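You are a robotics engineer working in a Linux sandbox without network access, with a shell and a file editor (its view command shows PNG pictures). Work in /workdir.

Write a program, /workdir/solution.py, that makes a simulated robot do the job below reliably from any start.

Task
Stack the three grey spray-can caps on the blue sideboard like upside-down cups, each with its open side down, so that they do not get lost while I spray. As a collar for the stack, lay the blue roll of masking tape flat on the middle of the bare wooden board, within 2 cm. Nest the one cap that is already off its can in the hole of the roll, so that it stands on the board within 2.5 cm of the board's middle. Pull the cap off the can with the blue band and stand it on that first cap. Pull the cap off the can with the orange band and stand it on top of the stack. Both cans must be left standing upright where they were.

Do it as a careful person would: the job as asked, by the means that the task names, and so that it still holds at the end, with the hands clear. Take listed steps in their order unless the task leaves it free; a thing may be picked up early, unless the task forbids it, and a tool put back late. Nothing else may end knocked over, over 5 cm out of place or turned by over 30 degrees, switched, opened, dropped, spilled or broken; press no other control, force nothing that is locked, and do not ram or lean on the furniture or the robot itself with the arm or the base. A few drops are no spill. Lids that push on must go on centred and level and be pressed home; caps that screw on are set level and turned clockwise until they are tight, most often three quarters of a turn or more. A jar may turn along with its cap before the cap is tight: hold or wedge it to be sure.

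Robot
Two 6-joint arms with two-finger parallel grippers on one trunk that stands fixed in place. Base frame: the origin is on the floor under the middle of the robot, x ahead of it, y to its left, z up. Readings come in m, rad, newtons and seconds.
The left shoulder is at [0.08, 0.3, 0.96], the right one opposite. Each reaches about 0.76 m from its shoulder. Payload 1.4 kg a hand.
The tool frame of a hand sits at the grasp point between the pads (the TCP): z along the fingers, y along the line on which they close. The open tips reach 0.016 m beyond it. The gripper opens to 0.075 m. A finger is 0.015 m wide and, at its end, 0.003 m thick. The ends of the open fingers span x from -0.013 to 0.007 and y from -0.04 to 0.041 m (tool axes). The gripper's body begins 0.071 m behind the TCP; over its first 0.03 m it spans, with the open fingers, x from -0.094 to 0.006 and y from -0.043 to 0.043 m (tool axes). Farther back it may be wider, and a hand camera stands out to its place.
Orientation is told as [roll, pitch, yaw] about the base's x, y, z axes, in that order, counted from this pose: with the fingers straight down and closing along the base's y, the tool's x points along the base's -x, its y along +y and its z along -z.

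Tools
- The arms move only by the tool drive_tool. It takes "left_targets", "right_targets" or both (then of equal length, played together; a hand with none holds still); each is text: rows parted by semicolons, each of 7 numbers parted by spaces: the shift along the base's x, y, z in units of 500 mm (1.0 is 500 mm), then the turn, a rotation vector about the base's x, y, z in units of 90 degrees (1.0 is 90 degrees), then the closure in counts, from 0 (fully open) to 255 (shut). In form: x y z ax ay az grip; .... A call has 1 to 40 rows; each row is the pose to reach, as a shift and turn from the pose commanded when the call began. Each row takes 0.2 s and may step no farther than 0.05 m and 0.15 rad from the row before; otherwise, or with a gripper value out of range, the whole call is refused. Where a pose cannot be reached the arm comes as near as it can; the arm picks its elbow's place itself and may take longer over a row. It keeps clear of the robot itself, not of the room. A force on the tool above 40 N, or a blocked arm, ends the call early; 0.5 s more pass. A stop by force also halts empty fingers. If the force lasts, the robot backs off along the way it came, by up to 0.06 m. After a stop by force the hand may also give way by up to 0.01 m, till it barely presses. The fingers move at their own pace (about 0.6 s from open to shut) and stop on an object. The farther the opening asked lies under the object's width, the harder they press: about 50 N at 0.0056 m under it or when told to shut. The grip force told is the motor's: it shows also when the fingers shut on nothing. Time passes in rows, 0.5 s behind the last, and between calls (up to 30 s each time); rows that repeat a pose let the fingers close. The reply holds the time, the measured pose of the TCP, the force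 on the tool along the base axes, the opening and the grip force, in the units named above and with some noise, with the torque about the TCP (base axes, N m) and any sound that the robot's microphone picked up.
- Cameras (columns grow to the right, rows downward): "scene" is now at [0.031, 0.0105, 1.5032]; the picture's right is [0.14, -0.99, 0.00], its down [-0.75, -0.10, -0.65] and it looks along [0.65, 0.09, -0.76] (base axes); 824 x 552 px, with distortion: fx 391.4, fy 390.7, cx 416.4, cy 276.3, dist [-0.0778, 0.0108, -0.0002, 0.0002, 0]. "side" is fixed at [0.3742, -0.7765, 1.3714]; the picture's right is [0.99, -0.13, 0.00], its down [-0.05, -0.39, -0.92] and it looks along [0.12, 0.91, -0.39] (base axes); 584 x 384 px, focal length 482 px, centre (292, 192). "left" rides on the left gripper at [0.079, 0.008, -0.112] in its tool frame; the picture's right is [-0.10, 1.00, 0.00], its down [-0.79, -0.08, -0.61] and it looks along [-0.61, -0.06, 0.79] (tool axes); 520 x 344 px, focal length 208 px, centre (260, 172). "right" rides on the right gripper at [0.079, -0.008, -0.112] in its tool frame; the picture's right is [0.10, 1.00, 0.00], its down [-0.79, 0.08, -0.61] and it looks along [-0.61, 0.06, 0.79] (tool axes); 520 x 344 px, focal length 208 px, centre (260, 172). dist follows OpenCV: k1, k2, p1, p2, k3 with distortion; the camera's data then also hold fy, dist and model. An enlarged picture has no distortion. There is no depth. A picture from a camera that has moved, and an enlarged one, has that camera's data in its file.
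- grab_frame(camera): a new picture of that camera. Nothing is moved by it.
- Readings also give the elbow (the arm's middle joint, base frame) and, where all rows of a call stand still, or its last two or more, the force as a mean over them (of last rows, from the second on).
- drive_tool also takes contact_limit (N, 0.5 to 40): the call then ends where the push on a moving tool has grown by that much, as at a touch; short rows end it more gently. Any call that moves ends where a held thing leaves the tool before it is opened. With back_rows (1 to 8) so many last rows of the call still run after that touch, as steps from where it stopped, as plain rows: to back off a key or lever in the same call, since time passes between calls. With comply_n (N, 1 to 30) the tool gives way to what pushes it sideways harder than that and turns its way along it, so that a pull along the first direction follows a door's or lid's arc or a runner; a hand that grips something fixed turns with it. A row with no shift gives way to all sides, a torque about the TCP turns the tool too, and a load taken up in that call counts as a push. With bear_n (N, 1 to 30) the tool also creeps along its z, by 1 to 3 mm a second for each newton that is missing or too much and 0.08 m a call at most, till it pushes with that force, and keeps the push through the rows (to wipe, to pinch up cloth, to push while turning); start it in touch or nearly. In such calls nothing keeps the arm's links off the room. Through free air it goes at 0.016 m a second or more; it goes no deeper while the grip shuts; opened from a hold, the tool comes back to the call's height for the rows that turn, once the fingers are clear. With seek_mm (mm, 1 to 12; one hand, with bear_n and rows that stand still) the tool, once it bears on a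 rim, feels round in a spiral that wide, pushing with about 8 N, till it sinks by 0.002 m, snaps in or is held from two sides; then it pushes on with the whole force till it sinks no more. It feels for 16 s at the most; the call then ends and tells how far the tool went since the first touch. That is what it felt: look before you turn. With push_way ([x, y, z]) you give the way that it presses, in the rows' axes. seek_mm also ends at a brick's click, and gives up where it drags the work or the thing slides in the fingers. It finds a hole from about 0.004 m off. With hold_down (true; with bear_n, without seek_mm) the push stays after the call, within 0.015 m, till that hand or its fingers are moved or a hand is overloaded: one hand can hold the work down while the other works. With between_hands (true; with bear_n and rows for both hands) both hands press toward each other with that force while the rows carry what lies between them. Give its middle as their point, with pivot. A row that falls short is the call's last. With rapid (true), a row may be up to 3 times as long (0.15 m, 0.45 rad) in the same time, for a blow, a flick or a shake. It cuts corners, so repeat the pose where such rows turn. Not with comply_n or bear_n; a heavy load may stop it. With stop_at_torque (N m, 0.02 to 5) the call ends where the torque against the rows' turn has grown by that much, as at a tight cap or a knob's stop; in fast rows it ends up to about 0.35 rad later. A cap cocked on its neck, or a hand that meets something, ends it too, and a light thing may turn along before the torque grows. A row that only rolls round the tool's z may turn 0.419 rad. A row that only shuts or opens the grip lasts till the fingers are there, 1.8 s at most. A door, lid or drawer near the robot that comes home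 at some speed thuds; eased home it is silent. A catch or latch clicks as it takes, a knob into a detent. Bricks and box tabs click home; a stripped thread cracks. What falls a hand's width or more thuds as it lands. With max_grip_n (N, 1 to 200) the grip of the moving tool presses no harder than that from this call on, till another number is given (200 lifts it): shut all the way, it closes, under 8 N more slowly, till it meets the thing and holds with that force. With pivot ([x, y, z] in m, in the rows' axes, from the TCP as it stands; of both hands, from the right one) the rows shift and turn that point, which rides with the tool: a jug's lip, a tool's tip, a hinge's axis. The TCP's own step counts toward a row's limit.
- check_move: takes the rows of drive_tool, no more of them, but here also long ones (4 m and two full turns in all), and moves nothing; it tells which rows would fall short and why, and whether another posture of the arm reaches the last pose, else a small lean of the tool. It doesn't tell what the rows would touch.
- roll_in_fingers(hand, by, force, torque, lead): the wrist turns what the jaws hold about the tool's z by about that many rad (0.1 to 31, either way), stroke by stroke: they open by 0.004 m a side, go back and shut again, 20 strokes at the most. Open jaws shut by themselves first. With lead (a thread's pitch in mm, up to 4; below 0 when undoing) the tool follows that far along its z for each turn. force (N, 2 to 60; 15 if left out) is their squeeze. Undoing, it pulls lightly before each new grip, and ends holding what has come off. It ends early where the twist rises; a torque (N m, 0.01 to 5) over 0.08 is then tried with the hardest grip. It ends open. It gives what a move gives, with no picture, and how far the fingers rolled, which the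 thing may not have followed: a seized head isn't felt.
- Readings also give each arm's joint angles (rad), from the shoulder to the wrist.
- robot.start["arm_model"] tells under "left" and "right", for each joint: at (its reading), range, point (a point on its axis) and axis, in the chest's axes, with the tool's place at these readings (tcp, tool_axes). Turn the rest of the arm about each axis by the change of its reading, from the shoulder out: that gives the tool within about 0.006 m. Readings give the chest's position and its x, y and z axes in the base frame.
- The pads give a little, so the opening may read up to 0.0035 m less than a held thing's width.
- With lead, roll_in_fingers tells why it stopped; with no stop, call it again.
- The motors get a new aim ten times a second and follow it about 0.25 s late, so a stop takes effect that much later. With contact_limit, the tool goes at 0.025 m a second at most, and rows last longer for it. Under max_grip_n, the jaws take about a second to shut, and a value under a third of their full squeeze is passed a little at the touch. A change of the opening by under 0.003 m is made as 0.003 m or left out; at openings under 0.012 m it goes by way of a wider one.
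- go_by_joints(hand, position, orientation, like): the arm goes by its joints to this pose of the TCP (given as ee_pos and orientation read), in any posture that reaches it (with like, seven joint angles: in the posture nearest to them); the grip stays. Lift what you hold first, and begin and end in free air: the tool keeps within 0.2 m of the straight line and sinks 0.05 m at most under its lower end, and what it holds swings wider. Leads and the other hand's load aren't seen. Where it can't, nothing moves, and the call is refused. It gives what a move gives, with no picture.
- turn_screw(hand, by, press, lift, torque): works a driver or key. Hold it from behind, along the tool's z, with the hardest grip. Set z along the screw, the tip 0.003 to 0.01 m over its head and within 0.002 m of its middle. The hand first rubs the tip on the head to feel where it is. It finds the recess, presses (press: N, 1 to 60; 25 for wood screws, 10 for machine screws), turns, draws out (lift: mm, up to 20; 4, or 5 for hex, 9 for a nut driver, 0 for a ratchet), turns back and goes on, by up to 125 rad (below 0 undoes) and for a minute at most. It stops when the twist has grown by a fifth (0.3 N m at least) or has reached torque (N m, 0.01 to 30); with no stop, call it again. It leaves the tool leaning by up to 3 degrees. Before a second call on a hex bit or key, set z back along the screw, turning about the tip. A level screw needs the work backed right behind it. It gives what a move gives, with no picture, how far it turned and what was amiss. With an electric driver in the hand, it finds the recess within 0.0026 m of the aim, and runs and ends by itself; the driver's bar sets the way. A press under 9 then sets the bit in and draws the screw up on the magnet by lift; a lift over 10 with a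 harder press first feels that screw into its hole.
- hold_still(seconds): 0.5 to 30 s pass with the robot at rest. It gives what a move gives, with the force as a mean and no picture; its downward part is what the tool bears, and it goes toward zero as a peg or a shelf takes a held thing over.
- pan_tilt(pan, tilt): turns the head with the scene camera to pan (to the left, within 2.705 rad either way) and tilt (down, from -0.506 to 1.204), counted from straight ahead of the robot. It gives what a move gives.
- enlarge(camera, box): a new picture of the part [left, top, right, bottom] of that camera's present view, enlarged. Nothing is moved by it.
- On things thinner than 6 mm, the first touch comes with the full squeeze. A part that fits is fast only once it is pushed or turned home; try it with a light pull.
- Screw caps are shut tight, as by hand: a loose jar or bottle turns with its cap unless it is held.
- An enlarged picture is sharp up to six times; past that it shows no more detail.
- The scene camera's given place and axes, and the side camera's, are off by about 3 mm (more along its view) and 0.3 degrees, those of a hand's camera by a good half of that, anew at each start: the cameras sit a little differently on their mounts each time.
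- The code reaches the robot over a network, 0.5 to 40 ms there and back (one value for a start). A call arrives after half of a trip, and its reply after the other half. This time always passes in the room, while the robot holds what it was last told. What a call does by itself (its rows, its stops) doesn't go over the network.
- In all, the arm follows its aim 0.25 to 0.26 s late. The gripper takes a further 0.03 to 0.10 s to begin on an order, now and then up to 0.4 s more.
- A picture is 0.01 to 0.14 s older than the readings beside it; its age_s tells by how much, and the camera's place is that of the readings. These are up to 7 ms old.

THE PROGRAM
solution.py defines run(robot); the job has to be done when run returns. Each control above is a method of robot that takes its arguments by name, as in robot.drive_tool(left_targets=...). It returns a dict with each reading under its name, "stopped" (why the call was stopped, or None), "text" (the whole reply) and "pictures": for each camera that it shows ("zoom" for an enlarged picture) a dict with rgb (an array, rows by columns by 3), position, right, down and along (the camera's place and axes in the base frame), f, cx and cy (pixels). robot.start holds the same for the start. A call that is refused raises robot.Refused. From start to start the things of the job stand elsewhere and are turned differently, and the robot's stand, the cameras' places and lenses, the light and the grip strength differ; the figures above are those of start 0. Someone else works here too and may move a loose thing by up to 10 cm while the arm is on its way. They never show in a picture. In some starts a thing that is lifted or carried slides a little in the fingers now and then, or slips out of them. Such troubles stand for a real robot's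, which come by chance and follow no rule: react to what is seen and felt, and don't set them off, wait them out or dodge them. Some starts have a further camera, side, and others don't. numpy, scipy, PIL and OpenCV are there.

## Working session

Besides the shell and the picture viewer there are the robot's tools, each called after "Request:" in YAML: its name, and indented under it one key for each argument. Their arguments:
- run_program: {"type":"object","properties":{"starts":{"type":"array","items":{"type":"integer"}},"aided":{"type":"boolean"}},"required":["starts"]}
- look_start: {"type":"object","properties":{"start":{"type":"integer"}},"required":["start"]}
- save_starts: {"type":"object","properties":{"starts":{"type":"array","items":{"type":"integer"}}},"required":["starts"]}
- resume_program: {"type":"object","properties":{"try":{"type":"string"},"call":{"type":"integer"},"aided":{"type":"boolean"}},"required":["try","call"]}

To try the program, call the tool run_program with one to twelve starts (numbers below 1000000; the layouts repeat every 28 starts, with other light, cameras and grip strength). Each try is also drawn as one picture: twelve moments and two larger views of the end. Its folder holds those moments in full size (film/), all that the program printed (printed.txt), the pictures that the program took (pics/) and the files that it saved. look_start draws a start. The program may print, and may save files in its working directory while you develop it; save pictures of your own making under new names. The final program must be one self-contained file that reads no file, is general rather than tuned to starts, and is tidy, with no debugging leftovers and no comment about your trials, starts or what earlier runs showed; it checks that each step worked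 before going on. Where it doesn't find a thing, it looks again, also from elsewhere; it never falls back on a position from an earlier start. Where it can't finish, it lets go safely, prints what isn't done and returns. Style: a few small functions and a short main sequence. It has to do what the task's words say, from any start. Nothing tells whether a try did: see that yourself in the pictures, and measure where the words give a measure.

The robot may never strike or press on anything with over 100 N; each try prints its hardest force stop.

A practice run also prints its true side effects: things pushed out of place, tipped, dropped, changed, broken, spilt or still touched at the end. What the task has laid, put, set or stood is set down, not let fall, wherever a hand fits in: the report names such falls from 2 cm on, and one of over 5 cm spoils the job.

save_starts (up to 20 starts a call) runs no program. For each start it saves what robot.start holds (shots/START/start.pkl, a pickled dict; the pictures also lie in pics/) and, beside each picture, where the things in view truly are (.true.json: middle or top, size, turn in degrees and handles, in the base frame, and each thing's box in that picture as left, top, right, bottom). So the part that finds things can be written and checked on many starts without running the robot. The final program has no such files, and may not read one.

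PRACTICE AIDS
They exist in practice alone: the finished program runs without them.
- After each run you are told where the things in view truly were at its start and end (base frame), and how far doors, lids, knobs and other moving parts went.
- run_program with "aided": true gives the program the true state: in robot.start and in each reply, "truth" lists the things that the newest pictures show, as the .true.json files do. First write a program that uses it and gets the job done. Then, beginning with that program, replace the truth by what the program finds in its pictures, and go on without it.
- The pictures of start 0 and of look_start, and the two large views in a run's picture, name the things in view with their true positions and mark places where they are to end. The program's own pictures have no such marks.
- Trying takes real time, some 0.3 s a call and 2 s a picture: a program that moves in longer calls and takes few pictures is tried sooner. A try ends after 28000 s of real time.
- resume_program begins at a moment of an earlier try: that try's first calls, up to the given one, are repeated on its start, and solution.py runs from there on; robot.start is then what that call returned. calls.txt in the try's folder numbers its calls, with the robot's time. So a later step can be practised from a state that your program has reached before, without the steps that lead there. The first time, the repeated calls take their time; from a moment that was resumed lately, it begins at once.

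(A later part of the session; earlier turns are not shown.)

View /tmp/m.png

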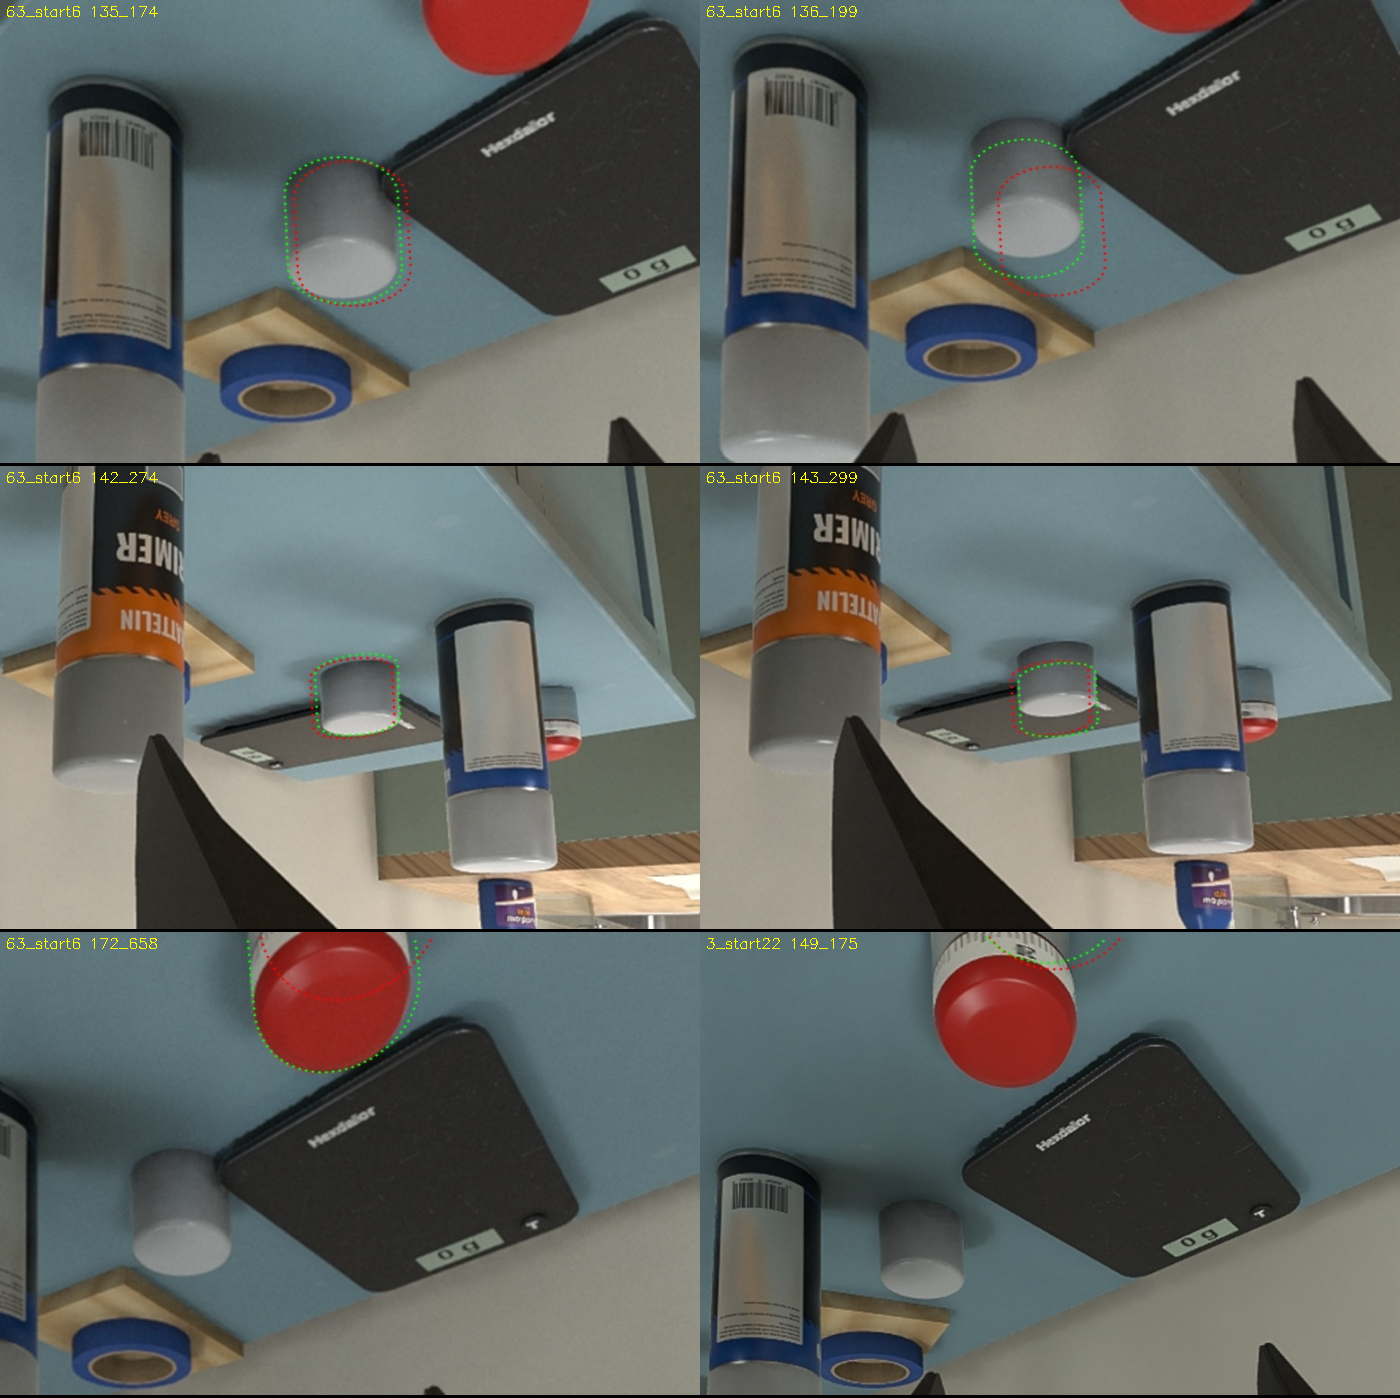

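```bash
cd /workdir && cp good_051.py solution.py && cmp solution.py runs/051_start586/solution.py && echo same && wc -l parts/*.py && cat parts/c_survey.py
```

```text
same
   99 parts/a_geo.py
  240 parts/b_vision.py
  275 parts/c_survey.py
  298 parts/d_arm.py
  127 parts/e_plan.py
  492 parts/f_job.py
 1531 total

# ---------------------------------------------------------------- finding the things

# Colours as log(red / green) and log(blue / green) beyond those of the sideboard's top, and their spread.
COLOURS = {"top": (0, 0, 0.07), "grey": (0.18, -0.05, 0.06), "wood": (0.34, -0.36, 0.1),
           "blue": (-0.17, 0.45, 0.2), "orange": (0.75, -0.9, 0.3)}
ALONG_TOP = [[1, 0, 0], [0, 1, 0]]
SLIDING = [0.01, 0.01, 0.001, 1e-6, 1e-6, 1e-6]
TURNING = [0.01, 0.01, 0.001, 1e-6, 1e-6, 0.15]
TILTING = [0.01, 0.01, 0.001, 0.15, 0.15, 1e-6]
FREE = [0.02, 0.02, 0.02, 0.06, 0.06, 0.06]
STEADY = [0.02, 0.02, 0.02, 0.005, 0.005, 1e-6]
UNTURNED = [0.02, 0.02, 0.02, 1e-6, 1e-6, 1e-6]


def colour_maps(view):
    log = np.log(cv2.GaussianBlur(view.rgb.astype(np.float32), (0, 0), 0.7) + 4)
    tone = np.dstack([log[..., 0] - log[..., 1], log[..., 2] - log[..., 1], log[..., 1]])
    middle = lattice(ALONG_TOP, [0.12, 0.3], [0.01, 0.01]) + [0.55, 0, TABLE]
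    tone -= np.median(view.read(tone, view.project(middle[view.shows(middle)])), 0)
    maps = {name: np.exp(-0.5 * (norm(tone[..., :2] - np.float32([a, b])) / spread) ** 2)
            for name, (a, b, spread) in COLOURS.items()}
    maps["grey"] *= tone[..., 2] > -0.55
    maps["vivid"] = np.float32(abs(tone[..., 0] - COLOURS["grey"][0]) > 0.45)
    return maps


def front(radius, heights):
    """Points on the side of a round thing that faces the robot."""
    return np.vstack([ring(radius, z, 12)[4:9] for z in heights])


def rectangle(half, height):
    share = np.linspace(-1, 1, 5)
    return np.array([[*(half * corner), height] for s in share for corner in ((s, 1), (s, -1), (1, s), (-1, s))])


def probes_for(name):
    """Where a thing shows a colour, and where it does not: (points, colour, shown)."""
    if name == "board":
        return [(rectangle(BOARD_HALF - 0.008, BOARD_H), "wood", True),
                (rectangle(BOARD_HALF + 0.025, BOARD_H), "wood", False)]
    if name == "tape":
        return [(ring(0.049, TAPE_H, 16), "blue", True), (ring(0.025, TAPE_H, 8), "blue", False),
                (ring(0.08, TAPE_H, 12), "blue", False)]
    if name == "cap":
        return [(np.vstack([ring(0.024, CAP_H, 8), front(CAP_R, [0.012, 0.03])]), "grey", True),
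                (ring(0.065, CAP_H / 2, 12), "grey", False)]
    return [(front(CAP_R, [CAN_RIM - 0.006]), name, True), (front(CAP_R, [CAN_RIM + 0.012]), name, False),
            (front(0.028, [0.01, 0.05, 0.09]), "top", False), (front(0.05, [0]), "top", True)]


def is_propped(thing):
    return thing.R[2, 2] < np.cos(0.1)


def is_upturned(view, cap):
    """A cap that stands the wrong way up shows its inside, which is unevenly lit and darker than its wall."""
    top = cap.apply(lathe([(radius, CAP_H) for radius in (0.008, 0.016, 0.023)]))
    if view.shows(top).mean() < 0.5:
        return False
    dark, middle, bright = view.lightness(top[view.shows(top)], [10, 50, 90])
    return middle < 0.9 * view.lightness(cap.apply(front(CAP_R, [0.03, 0.04]))) and bright - dark > 0.15 * middle


class World:
    """What the cameras have shown of the things on the sideboard."""

    def __init__(self, robot):
        self.robot = robot
        self.board = self.tape = self.front = None
        self.cans, self.capped, self.loose, self.stack, self.clutter, self.lost = {}, {}, {}, [], [], []
        self.homes, self.lay_bys, self.has_bearings, self.attempt = {}, {}, False, 0

    def take_in(self, camera, moved=Pose()):
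        """Takes the picture to search in; moved is a known correction of the camera's place."""
        self.camera, self.moved = camera, moved
        self.view = View(self.robot.grab_frame(camera=camera), moved)
        for shape, pose in self.bodies():
            self.view.screen_by(shape, pose)
        self.maps = colour_maps(self.view)
        self.unexplained = (self.maps["top"] < 0.1).astype(np.uint8)

    def glance(self):
        """A new picture of the whole top from the head, which turns elsewhere after each setback."""
        pan, tilt = [(0, 0.9), (0.25, 0.8), (-0.25, 1.0)][self.attempt % 3]
        self.robot.pan_tilt(pan=pan, tilt=tilt)
        self.take_in("scene")

    def close_up(self, shape, pose):
        pixels = self.view.project(pose.apply(shape.hull))
        width = min(max(1.5 * np.ptp(pixels[:, 0]), 2.2 * np.ptp(pixels[:, 1]), 190), self.view.size[0])
        half = np.array([width / 2, width / 3])
        middle = np.clip((pixels.min(0) + pixels.max(0)) / 2, half, self.view.size - half)
        box = [int(v) for v in np.r_[middle - half, middle + half]]
        return View(self.robot.enlarge(camera=self.camera, box=box), self.moved)

    def ground(self, places):
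        """The given places, set on the sideboard or on the board."""
        places = flat(places) + TABLE * UP
        if self.board is not None:
            on_board = (abs((places - self.board.p) @ self.board.R)[..., :2] < BOARD_HALF).all(-1)
            places = places + on_board[..., None] * BOARD_H * UP
        return places

    def candidates(self, name, count=4):
        """The poses at which the picture's colours suit a thing best."""
        step, yaws = (0.01, np.arange(0, np.pi, 0.13)) if name == "board" else (0.005, [0])
        places = lattice(ALONG_TOP, [0.26, 0.55], [step, step]) + [0.55, 0, TABLE]
        places = places if name == "board" else self.ground(places)
        score = np.ones((len(places), len(yaws)))
        for i, yaw in enumerate(yaws):
            for points, colour, shown in probes_for(name):
                pixels = self.view.project(places[:, None] + points @ turn(yaw * UP).T)
                share = self.view.read(self.maps[colour], pixels).mean(1)
                score[:, i] *= share if shown else 1 - share
        for _ in range(count):
            i, j = np.unravel_index(score.argmax(), score.shape)
            if score[i, j] < 0.12:
                return
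            score[norm(places - places[i]) < 0.04] = 0
            yield Pose(places[i], turn(yaws[j] * UP))

    def can_shape(self, name):
        return CAN if self.capped[name] else BARE_CAN

    def bodies(self):
        known = [(TAPE, self.tape)] if self.tape else []
        known += [(self.can_shape(name), can) for name, can in self.cans.items()]
        return known + [(CAP, cap) for cap in self.stack] + [(shape, cap) for cap, shape in self.loose.items()]

    def remove(self, thing):
        """Notes that a hand has taken up the roll or a cap."""
        self.loose.pop(thing, None)
        self.stack = [cap for cap in self.stack if cap is not thing]
        self.tape = None if thing is self.tape else self.tape

    def screen(self, view, shape, pose):
        """Leaves out of a view what other things hide of a thing."""
        for other, place in self.bodies():
            apart = shape is BOARD or norm(flat(place.p - pose.p)) > 0.025
            if apart or (shape.collar is None and (shape is TAPE) != (other is TAPE)):
                view.screen_by(other, place)

    def measure(self, shape, guess, doubt=SLIDING, view=None):
        """Fits a thing in an enlarged picture; its lowest point stays at the height guessed."""
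        view = view or self.close_up(shape, guess)
        view.screens = []
        self.screen(view, shape, guess)
        pose, match = fit(view, shape, guess, doubt, lattice(ALONG_TOP, [0.026, 0.02], [0.001, 0.001]))
        ray = pose.p + shape.middle - view.camera.p
        return pose + ray * (shape.bottom(guess) - shape.bottom(pose)) / ray[2], match

    def erase(self, shape, pose):
        """Takes the colours of a thing that is accounted for out of the search."""
        rest = 1 - self.view.silhouette(pose.apply(shape.hull))
        for colour in ("grey", "blue", "orange"):
            self.maps[colour] *= rest
        self.unexplained &= rest

    def find_board(self):
        for guess in [self.board] * bool(self.board) + list(self.candidates("board")):
            view, fits = self.close_up(BOARD, guess), []
            for yaw in (0, 0.07, -0.07, 0.14, -0.14):
                fits.append(self.measure(BOARD, guess * Pose(R=turn(yaw * UP)), TURNING, view))
                if fits[-1][1] > 0.8:
                    break
            board, match = best_fit(fits)
            if match > 0.6:
                self.board = board
                return
        self.lost.append("the board")

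    def find_tape(self):
        """The roll lies flat or, if it has fallen on an edge, propped on that."""
        for guess in list(self.candidates("tape")) + [self.tape] * bool(self.tape):
            view = self.close_up(TAPE, guess)
            fits = [self.measure(TAPE, guess, view=view)]
            if fits[0][1] < 0.8 and not self.stack:
                for lean in ring(0.22, 0, 6):
                    propped = Pose(flat(guess.p) + (TABLE + TAPE_R * norm(lean)) * UP, turn(lean))
                    tape, match = self.measure(TAPE, propped, TILTING, view)
                    fits.append((tape, match - 0.12 if is_propped(tape) else 0))
            tape, match = best_fit(fits)
            if match > 0.55:
                self.tape = tape
                return self.find_stack()
        self.lost.append("the roll")

    def find_can(self, name):
        self.cans.pop(name, None)
        for guess in self.candidates(name):
            view = self.close_up(CAN, guess)
            can, match = self.measure(CAN_BODY, guess, view=view)
            if match > 0.5:
                cap, match = self.measure(CAP, can + CAN_RIM * UP, view=view)
                self.capped[name] = match > 0.6
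                self.cans[name] = cap + -CAN_RIM * UP if self.capped[name] else can
                return self.erase(self.can_shape(name), can)
        self.lost.append(f"the can with the {name} band")

    def find_stack(self):
        """The caps that stand in the roll, from the lowest up; only the top cap shows its whole outline."""
        self.stack, best = [], 0
        view = self.close_up(CAN, self.tape)
        tops = [self.measure(CAP_TOP, self.tape + level * CAP_H * UP, view=view) for level in range(3)]
        for level, (top, match) in enumerate(tops):
            grey = self.view.read(self.maps["grey"], self.view.project(top.apply(ring(0.015, CAP_H, 12)))).mean()
            centred = norm(flat(top.p - self.tape.p)) < 0.012 + 0.008 * level
            if centred and grey > 0.15 and match > max(0.42 if level else 0.72, best - 0.1):
                self.stack, best = [top + below * CAP_H * UP for below in range(-level, 1)], match
        self.erase(TAPE, self.tape)
        for cap in self.stack:
            self.erase(CAP, cap)
        self.loose = {self.stack.pop(): UPTURNED} if self.stack and is_upturned(view, self.stack[-1]) else {}

    def lacks_cap(self):
        return len(self.stack) + len(self.loose) + sum(self.capped.values()) < 3

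    def measure_cap(self, guess):
        """A loose cap's pose, match and shape: it stands either way up or, after a fall, lies on its side."""
        view = self.close_up(CAP, guess)
        cap, match = self.measure(CAP, guess, view=view)
        fits = [(cap, match, UPTURNED if is_upturned(view, cap) else CAP)]
        for yaw in np.arange(0, 2 * np.pi, np.pi / 12) if match < 0.85 else []:
            cap, match = self.measure(LYING, guess * Pose(R=turn(yaw * UP)), TURNING, view)
            fits.append((cap, match - 0.15 if match > 0.8 else 0, LYING))
        return best_fit(fits)

    def find_loose(self):
        """The caps that are neither stacked nor on a can."""
        for guess in self.candidates("cap") if self.lacks_cap() else []:
            cap, match, shape = self.measure_cap(guess)
            if match > 0.55:
                self.loose[cap] = shape
                self.erase(shape, cap)
                return self.find_loose()

    def find_clutter(self):
        """Posts for whatever else is there: coloured things as high as the picture allows, plain patches flat."""
        self.erase(BOARD, self.board)
        self.front = min(thing.p[0] for thing in [self.tape, *self.loose, *self.cans.values()])
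        places = lattice(ALONG_TOP, [0.24, 0.54], [0.03, 0.03]) + [0.54, 0, TABLE]
        places = places[(places[:, 0] > self.front - 0.03) & (places[:, 0] < self.board.p[0])]
        column = np.arange(0.005, 0.17, 0.015)[:, None] * UP
        solid = cv2.morphologyEx(self.unexplained, cv2.MORPH_OPEN, np.ones((5, 5), np.uint8))
        pixels = self.view.project(places[:, None] + column)
        filled = np.cumprod(self.view.read(solid, pixels), 1)
        vivid = (filled * self.view.read(self.maps["vivid"], pixels)).max(1) > 0.5
        heights = np.where(vivid, 0.015 * filled.sum(1), 0.02 * filled[:, 0])
        self.clutter = [(*place[:2], 0.02, TABLE + height) for place, height in zip(places, heights) if height > 0]

    def survey(self):
        """Finds all things anew with the head camera, and notes which are lost."""
        self.glance()
        self.lost = []
        self.find_board()
        self.find_tape()
        self.find_can("orange")
        self.find_can("blue")
        self.find_loose()
        if not self.lost and self.front is None:
            self.find_clutter()

    def is_bare(self, places, radius):
        """Whether the head camera has shown nothing but the sideboard's top round these places."""
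        return self.view.read(self.maps["top"], self.view.project(places[:, None] + ring(radius, 0, 16))).min(1) > 0.1

    def posts(self, without=()):
        """All things as upright cylinders (x, y, radius, top), but for those that stand at the given poses."""
        posts = [shape.post(pose.p)[0] for shape, pose in self.bodies()
                 if not any(norm(pose.p - other.p) < 1e-6 for other in without)]
        tiles = self.board.apply(lattice(ALONG_TOP, [0.06, 0.03], [0.06, 0.03]))
        return np.array(posts + [(*tile[:2], 0.042, TABLE + BOARD_H) for tile in tiles] + self.clutter)
```

```bash
cd /workdir && cat parts/a_geo.py parts/b_vision.py
```

```text
from contextlib import suppress
from itertools import product

import cv2
import numpy as np
from scipy.spatial.transform import Rotation

UP = np.array([0.0, 0.0, 1.0])
FLIP = np.diag([-1.0, 1, -1])
TABLE = 0.80
CAP_R, CAP_H = 0.033, 0.0512
CAN_RIM, CAN_H = 0.1474, 0.179
TAPE_R, TAPE_H = 0.056, 0.025
BOARD_HALF, BOARD_H = np.array([0.095, 0.065]), 0.018
OPEN = 0.075


class Trouble(Exception):
    """A step did not go as planned."""


# ---------------------------------------------------------------- geometry

def norm(v):
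    return np.linalg.norm(v, axis=-1)


def unit(v):
    return v / np.maximum(norm(v), 1e-9)[..., None]


def dot(a, b):
    return (a * b).sum(-1, keepdims=True)


def flat(v):
    return v * np.array([1.0, 1.0, 0.0])


def clipped(v, most):
    return unit(v) * min(norm(v), most)


def turn(vector):
    return Rotation.from_rotvec(vector.reshape(-1, 3)).as_matrix().reshape(vector.shape + (3,))


def rotvec(matrix):
    return Rotation.from_matrix(matrix).as_rotvec()


def swing(a, b):
    """The least turn that takes the direction a to b."""
    axis = np.cross(a, b)
    return turn(unit(axis) * np.arctan2(norm(axis), a @ b))


def tool_axes(yaw, tilt):
    """Tool axes (columns): fingers close level, point along yaw, raised from straight down by tilt."""
    yaw, tilt = np.broadcast_arrays(yaw, tilt)
    c, s, ct, st = np.cos(yaw), np.sin(yaw), np.cos(tilt), np.sin(tilt)
    return np.stack([np.stack([-c * ct, -s * ct, -st], -1), np.stack([-s, c, 0 * c], -1),
                     np.stack([c * st, s * st, -ct], -1)], -1)


class Pose:
    """A place and three axes; the arrays may hold many poses."""

    def __init__(self, p=(0, 0, 0), R=np.eye(3)):
        self.p, self.R = np.asarray(p, float), R

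    def __mul__(self, other):
        return Pose(self.p + (self.R @ other.p[..., None])[..., 0], self.R @ other.R)

    def __add__(self, shift):
        return Pose(self.p + shift, self.R)

    def __getitem__(self, i):
        return Pose(self.p[i], self.R[i])

    def inverse(self):
        return Pose(-self.R.T @ self.p, self.R.T)

    def apply(self, points):
        return self.p[..., None, :] + points @ np.swapaxes(self.R, -1, -2)

    def toward(self, other, shares):
        shares = np.asarray(shares)[:, None]
        return Pose(self.p + shares * (other.p - self.p), turn(shares * rotvec(other.R @ self.R.T)) @ self.R)


def ring(radius, height, n=72):
    a = np.arange(n) * 2 * np.pi / n
    return np.c_[radius * np.cos(a), radius * np.sin(a), np.full(n, height)]


def lathe(profile):
    return np.vstack([ring(radius, height) for radius, height in profile])


# ---------------------------------------------------------------- seeing

class Shape:
    """A convex body over its foot, with circles round its side (belts) and on its ends (mouths), or a set of wires.

    Only what lies between the heights shown counts; collar is where the roll lies round or under a cap."""

    def __init__(self, hull, belts=(), mouths=(), wires=(), shown=(-1, 1), collar=None):
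        self.hull, self.belts, self.mouths, self.wires = hull, belts, mouths, wires
        self.shown, self.collar = shown, collar
        self.radius, self.height = norm(hull[:, :2]).max(), hull[:, 2].max()
        self.middle = np.clip(shown, 0, self.height).mean() * UP

    def post(self, foot):
        """The body as an upright cylinder: x, y, radius and top."""
        return np.array([[*foot[:2], self.radius, foot[2] + self.height]])

    def bottom(self, pose):
        return pose.apply(self.hull)[:, 2].min()

    def hides(self, points, eye):
        """Which points lie in or behind the body, taken as a round post; all are counted from its foot."""
        rays = points - eye
        enter = np.maximum((self.height - eye[2]) / np.minimum(rays[:, 2:], -1e-6), 0)
        nearest = np.clip(-dot(flat(rays), eye) / dot(flat(rays), rays), enter, 1)
        return (enter[:, 0] < 1) & (norm(flat(eye + nearest * rays)) < self.radius + 0.002)


def tipped(quarters):
    """A cap's own frame, counted from the spot that it rests on, after quarter turns that tip its top toward x."""
    R = turn(np.array([0, quarters * np.pi / 2, 0]))
    pose = Pose(-flat(R @ CAP.middle), R)
    return pose + -CAP.bottom(pose) * UP


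CAP_PROFILE = [(0.0327, 0)] + [(0.0276 + 0.0046 * np.cos(a), CAP_H - 0.0046 * (1 - np.sin(a)))
                               for a in np.radians([0, 30, 60, 90])]
CAP = Shape(lathe(CAP_PROFILE))
CAPS = [CAP] + [Shape(pose.apply(CAP.hull), mouths=[(0.0318, pose * Pose(R=FLIP))]) for pose in map(tipped, (1, 2, 3))]
UPTURNED, LYING = CAPS[2:]
CAP_TOP = Shape(CAP.hull, shown=(0.012, 1))
CAN = Shape(lathe([(0.0325, 0)] + [(r, z + CAN_RIM) for r, z in CAP_PROFILE]), belts=[(0.0327, CAN_RIM)])
BARE_CAN = Shape(lathe([(0.0325, 0), (0.0325, CAN_RIM), (0.008, CAN_H)]))
CAN_BODY = Shape(CAN.hull, shown=(-1, CAN_RIM - 0.004))
CAN_TOP = Shape(CAN.hull, CAN.belts, shown=(CAN_RIM - 0.01, 1))
BARE_TOP = Shape(lathe([(0.0325, 0), (0.0325, CAN_RIM)]), shown=(CAN_RIM - 0.05, 1))
CANS = (CAN, BARE_CAN)
TAPE = Shape(lathe([(TAPE_R, 0), (TAPE_R, TAPE_H)]), mouths=[(0.041, Pose(TAPE_H * UP))])
BOARD = Shape(np.array([[*(BOARD_HALF * (x, y)), z] for x in (-1, 1) for y in (-1, 1) for z in (0, BOARD_H)]))
FINGER_EDGES = [[(-0.0371, 0, -0.03), (-0.0135, 0, 0.006)], [(0.0075, 0.0019, 0.013), (0.0075, 0.0053, -0.006)],
                [(0.0075, 0.0077, -0.016), (0.0075, 0.0178, -0.04)]]
FINGER_WIRES = [np.add(edge, [0, OPEN / 2, 0]) * [1, way, 1] for edge in FINGER_EDGES for way in (-1, 1)]
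FINGERS = Shape(np.vstack(FINGER_WIRES), wires=FINGER_WIRES)


class View:
    """A picture with its camera; moved is a known correction of the camera's place."""

    def __init__(self, reply, moved=Pose()):
        picture, = reply["pictures"].values()
        axes = np.array([picture["right"], picture["down"], picture["along"]], float).T
        self.camera = moved * Pose(picture["position"], axes)
        self.f = np.array([picture["f"], picture.get("fy", picture["f"])])
        self.centre = np.array([picture["cx"], picture["cy"]])
        self.dist = picture.get("dist", np.zeros(5))
        self.rgb = np.asarray(picture["rgb"])
        self.size = np.array(self.rgb.shape[1::-1])
        lab = cv2.cvtColor(self.rgb.astype(np.float32) / 255, cv2.COLOR_RGB2Lab)
        self.lab = cv2.GaussianBlur(lab * np.float32([1, 2, 2]), (0, 0), 1.0)
        self.screens = []

    def project(self, points):
        d = (points - self.camera.p) @ self.camera.R
        q = np.clip(d[..., :2] / np.maximum(d[..., 2:], 0.01), -4, 4)
        r2 = np.minimum(dot(q, q), 2.5)
        return q * (1 + self.dist[0] * r2 + self.dist[1] * r2 ** 2) * self.f + self.centre

    def read(self, image, pixels):
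        """Values of an image of this view's size at any array of pixels."""
        at = (pixels - 0.5).astype(np.float32).reshape(-1, pixels.shape[-2], 2)
        values = np.concatenate([cv2.remap(image, at[i:i + 30000], None, cv2.INTER_LINEAR,
                                           borderMode=cv2.BORDER_REPLICATE) for i in range(0, len(at), 30000)])
        return values.reshape(pixels.shape[:-1] + image.shape[2:])

    def lightness(self, points, percentiles=50):
        return np.percentile(self.read(self.lab, self.project(points))[:, 0], percentiles)

    def silhouette(self, points, grow=2):
        mask = np.zeros(self.rgb.shape[:2], np.uint8)
        cv2.fillConvexPoly(mask, cv2.convexHull(self.project(points).astype(np.int32)), 1)
        return cv2.dilate(mask, np.ones((2 * grow + 1,) * 2, np.uint8))

    def screen(self, corners, covers=lambda points: True):
        """Notes a convex body that hides what it overlaps in the picture."""
        mask = self.silhouette(corners)
        self.screens.append(lambda points: (self.read(mask, self.project(points)) > 0) & covers(points))

    def screen_by(self, shape, pose):
        """Notes an upright round thing, which hides what lies in it or behind it."""
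        self.screens.append(lambda points: shape.hides(points - pose.p, self.camera.p - pose.p))

    def shows(self, points):
        pixels = self.project(points)
        seen = ((pixels > 4) & (pixels < self.size - 4)).all(-1)
        for hides in self.screens:
            seen &= ~hides(points)
        return seen

    def grain(self):
        """The direction of edges as cosine and sine of twice the angle; short where there is no edge."""
        gx, gy = (cv2.Sobel(self.lab, -1, *order) / 8 for order in ((1, 0), (0, 1)))
        xx, yy, xy = (cv2.GaussianBlur((a * b).sum(2), (0, 0), 0.8) for a, b in ((gx, gx), (gy, gy), (gx, gy)))
        return np.dstack([xx - yy, 2 * xy]) / (xx + yy + 1.0)[..., None]


def resample(view, pose, loop, step):
    """Evenly spaced points on a closed line of a body, with the line's normals in the picture."""
    loop = np.vstack([loop, loop[:1]])
    pixels = view.project(pose.apply(loop))
    length = np.r_[0, np.cumsum(norm(np.diff(pixels, axis=0)) + 1e-9)]
    at = np.arange(step / 2, length[-1], step)
    i = np.searchsorted(length, at) - 1
    depth = np.maximum((pose.apply(loop) - view.camera.p) @ view.camera.R[:, 2], 0.01)
    a, b = (length[i + 1] - at) / depth[i], (at - length[i]) / depth[i + 1]
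    points = (a[:, None] * loop[i] + b[:, None] * loop[i + 1]) / (a + b)[:, None]
    return points, unit(pixels[i + 1] - pixels[i])[:, ::-1] * [1, -1]


def outline(view, shape, pose, step=3):
    """The points of a body at which the view should show an edge, and the edge's normals."""
    eye = pose.inverse().apply(view.camera.p[None])[0]
    order = cv2.convexHull(view.project(pose.apply(shape.hull)).astype(np.float32), returnPoints=False)[:, 0]
    parts = [resample(view, pose, loop, step) for loop in shape.wires or [shape.hull[order]]]
    parts += [resample(view, pose, end.apply(ring(r, 0)), step) for r, end in shape.mouths
              if (eye - end.p) @ end.R[:, 2] > 0.01]
    for r, z in shape.belts:
        points, normals = resample(view, pose, ring(r, z), step)
        near = points[:, :2] @ eye[:2] > 1.5 * r * r
        parts.append((points[near], normals[near]))
    points, normals = (np.vstack(part) for part in zip(*parts))
    seen = view.shows(pose.apply(points)) & (points[:, 2] > shape.shown[0]) & (points[:, 2] < shape.shown[1])
    if shape.collar is None:
        return points[seen], normals[seen]
    seen &= ~TAPE.hides(points - shape.collar, eye - shape.collar)
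    more, more_normals = outline(view, TAPE, pose * Pose(shape.collar), step)
    clear = ~shape.hides(more + shape.collar, eye)
    return np.vstack([points[seen], more[clear] + shape.collar]), np.vstack([normals[seen], more_normals[clear]])


def doubled(normals):
    return np.c_[normals[:, 0] ** 2 - normals[:, 1] ** 2, 2 * normals[:, 0] * normals[:, 1]]


def find_edges(view, pixels, normals, reach):
    """How far along each normal the best edge lies, and how strong it is."""
    s = np.arange(-reach - 1, reach + 1.01, 0.5)
    colours = view.read(view.lab, pixels[:, None] + s[:, None] * normals[:, None])
    slope, s = norm(colours[:, 4:] - colours[:, :-4]), s[2:-2]
    peak = np.zeros_like(slope)
    peak[:, 1:-1] = (slope[:, 1:-1] >= slope[:, :-2]) & (slope[:, 1:-1] >= slope[:, 2:])
    worth = peak * slope / (slope + 4) * np.exp(-(s / reach) ** 2)
    k, i = np.clip(worth.argmax(1), 1, len(s) - 2), np.arange(len(pixels))
    a, b, c = slope[i, k - 1], slope[i, k], slope[i, k + 1]
    return s[k] + 0.25 * np.clip((a - c) / np.minimum(a - 2 * b + c, -1e-6), -2, 2), b * peak[i, k]


def nudge(shape, pose, change):
    """The pose after a shift and a turn about the body's middle."""
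    R = turn(change[3:]) @ pose.R
    return Pose(pose.p + change[:3] + (pose.R - R) @ shape.middle, R)


def refine(view, shape, guess, doubt, shift):
    """Draws the shifted outline onto the nearest edges; doubt is how unsure each of the six freedoms is."""
    change = np.r_[shift, 0, 0, 0] / doubt
    for reach in (6, 5, 4, 3, 3, 2, 2):
        points, normals = outline(view, shape, nudge(shape, guess, change * doubt))
        if len(points) < 20:
            break

        def along_normals(x):
            return dot(view.project(nudge(shape, guess, x * doubt).apply(points)), normals)[:, 0]

        pixels = view.project(nudge(shape, guess, change * doubt).apply(points))
        gaps, strength = find_edges(view, pixels, normals, reach)
        J = np.array([(along_normals(change + 0.01 * e) - along_normals(change)) / 0.01 for e in np.eye(6)]).T
        step = np.zeros(6)
        for _ in range(4):
            weight = strength ** 2 / (strength ** 2 + 6) / (1 + ((gaps - J @ step) / (reach / 4)) ** 2)
            step = np.linalg.solve(J.T @ (J * weight[:, None]) + np.eye(6), J.T @ (weight * gaps) - change)
        change += step
    return nudge(shape, guess, change * doubt)


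def agreement(view, shape, pose, grain):
    """The share of the outline that lies on edges of the right direction."""
    points, normals = outline(view, shape, pose)
    if len(points) < 30:
        return 0.0
    pixels = view.project(pose.apply(points))
    gaps, strength = find_edges(view, pixels, normals, 3)
    parallel = dot(view.read(grain, pixels), doubled(normals))[:, 0]
    return np.mean((abs(gaps) < 1.2) & (strength > 1.5) & (parallel > 0.25))


def fit(view, shape, guess, doubt, shifts=np.zeros((1, 3))):
    """The pose of a body near a guess and how well it agrees with the picture; shifts are tried first."""
    def worth(result):
        return result[1] - 4 * norm(result[0].p - guess.p)

    grain = view.grain()
    points, normals = outline(view, shape, guess, step=6)
    if len(points) < 15:
        return guess, 0.0
    points = guess.apply(points).astype(np.float32)
    score = np.concatenate([(view.read(grain, view.project(points + some[:, None])) * doubled(normals)).sum((1, 2))
                            for some in np.array_split(shifts, len(shifts) // 3000 + 1)])
    score = score / len(points) - 2 * norm(shifts)
    found = []
    for _ in range(4):
        shift = shifts[score.argmax()]
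        score[norm(shifts - shift) < 0.006] = -np.inf
        pose = refine(view, shape, guess, np.array(doubt), shift)
        found.append((pose, agreement(view, shape, pose, grain)))
        if worth(found[-1]) > 0.85 or np.isinf(score).all():
            break
    return max(found, key=worth)


def best_fit(fits):
    return max(fits, key=lambda result: result[1])


def lattice(axes, spans, steps):
    """Shifts within a span each way along the given axes."""
    grid = np.meshgrid(*[np.arange(-round(span / step), round(span / step) + 1) * step
                         for span, step in zip(spans, steps)])
    return np.stack(grid, -1).reshape(-1, len(spans)) @ np.array(axes, float)
```

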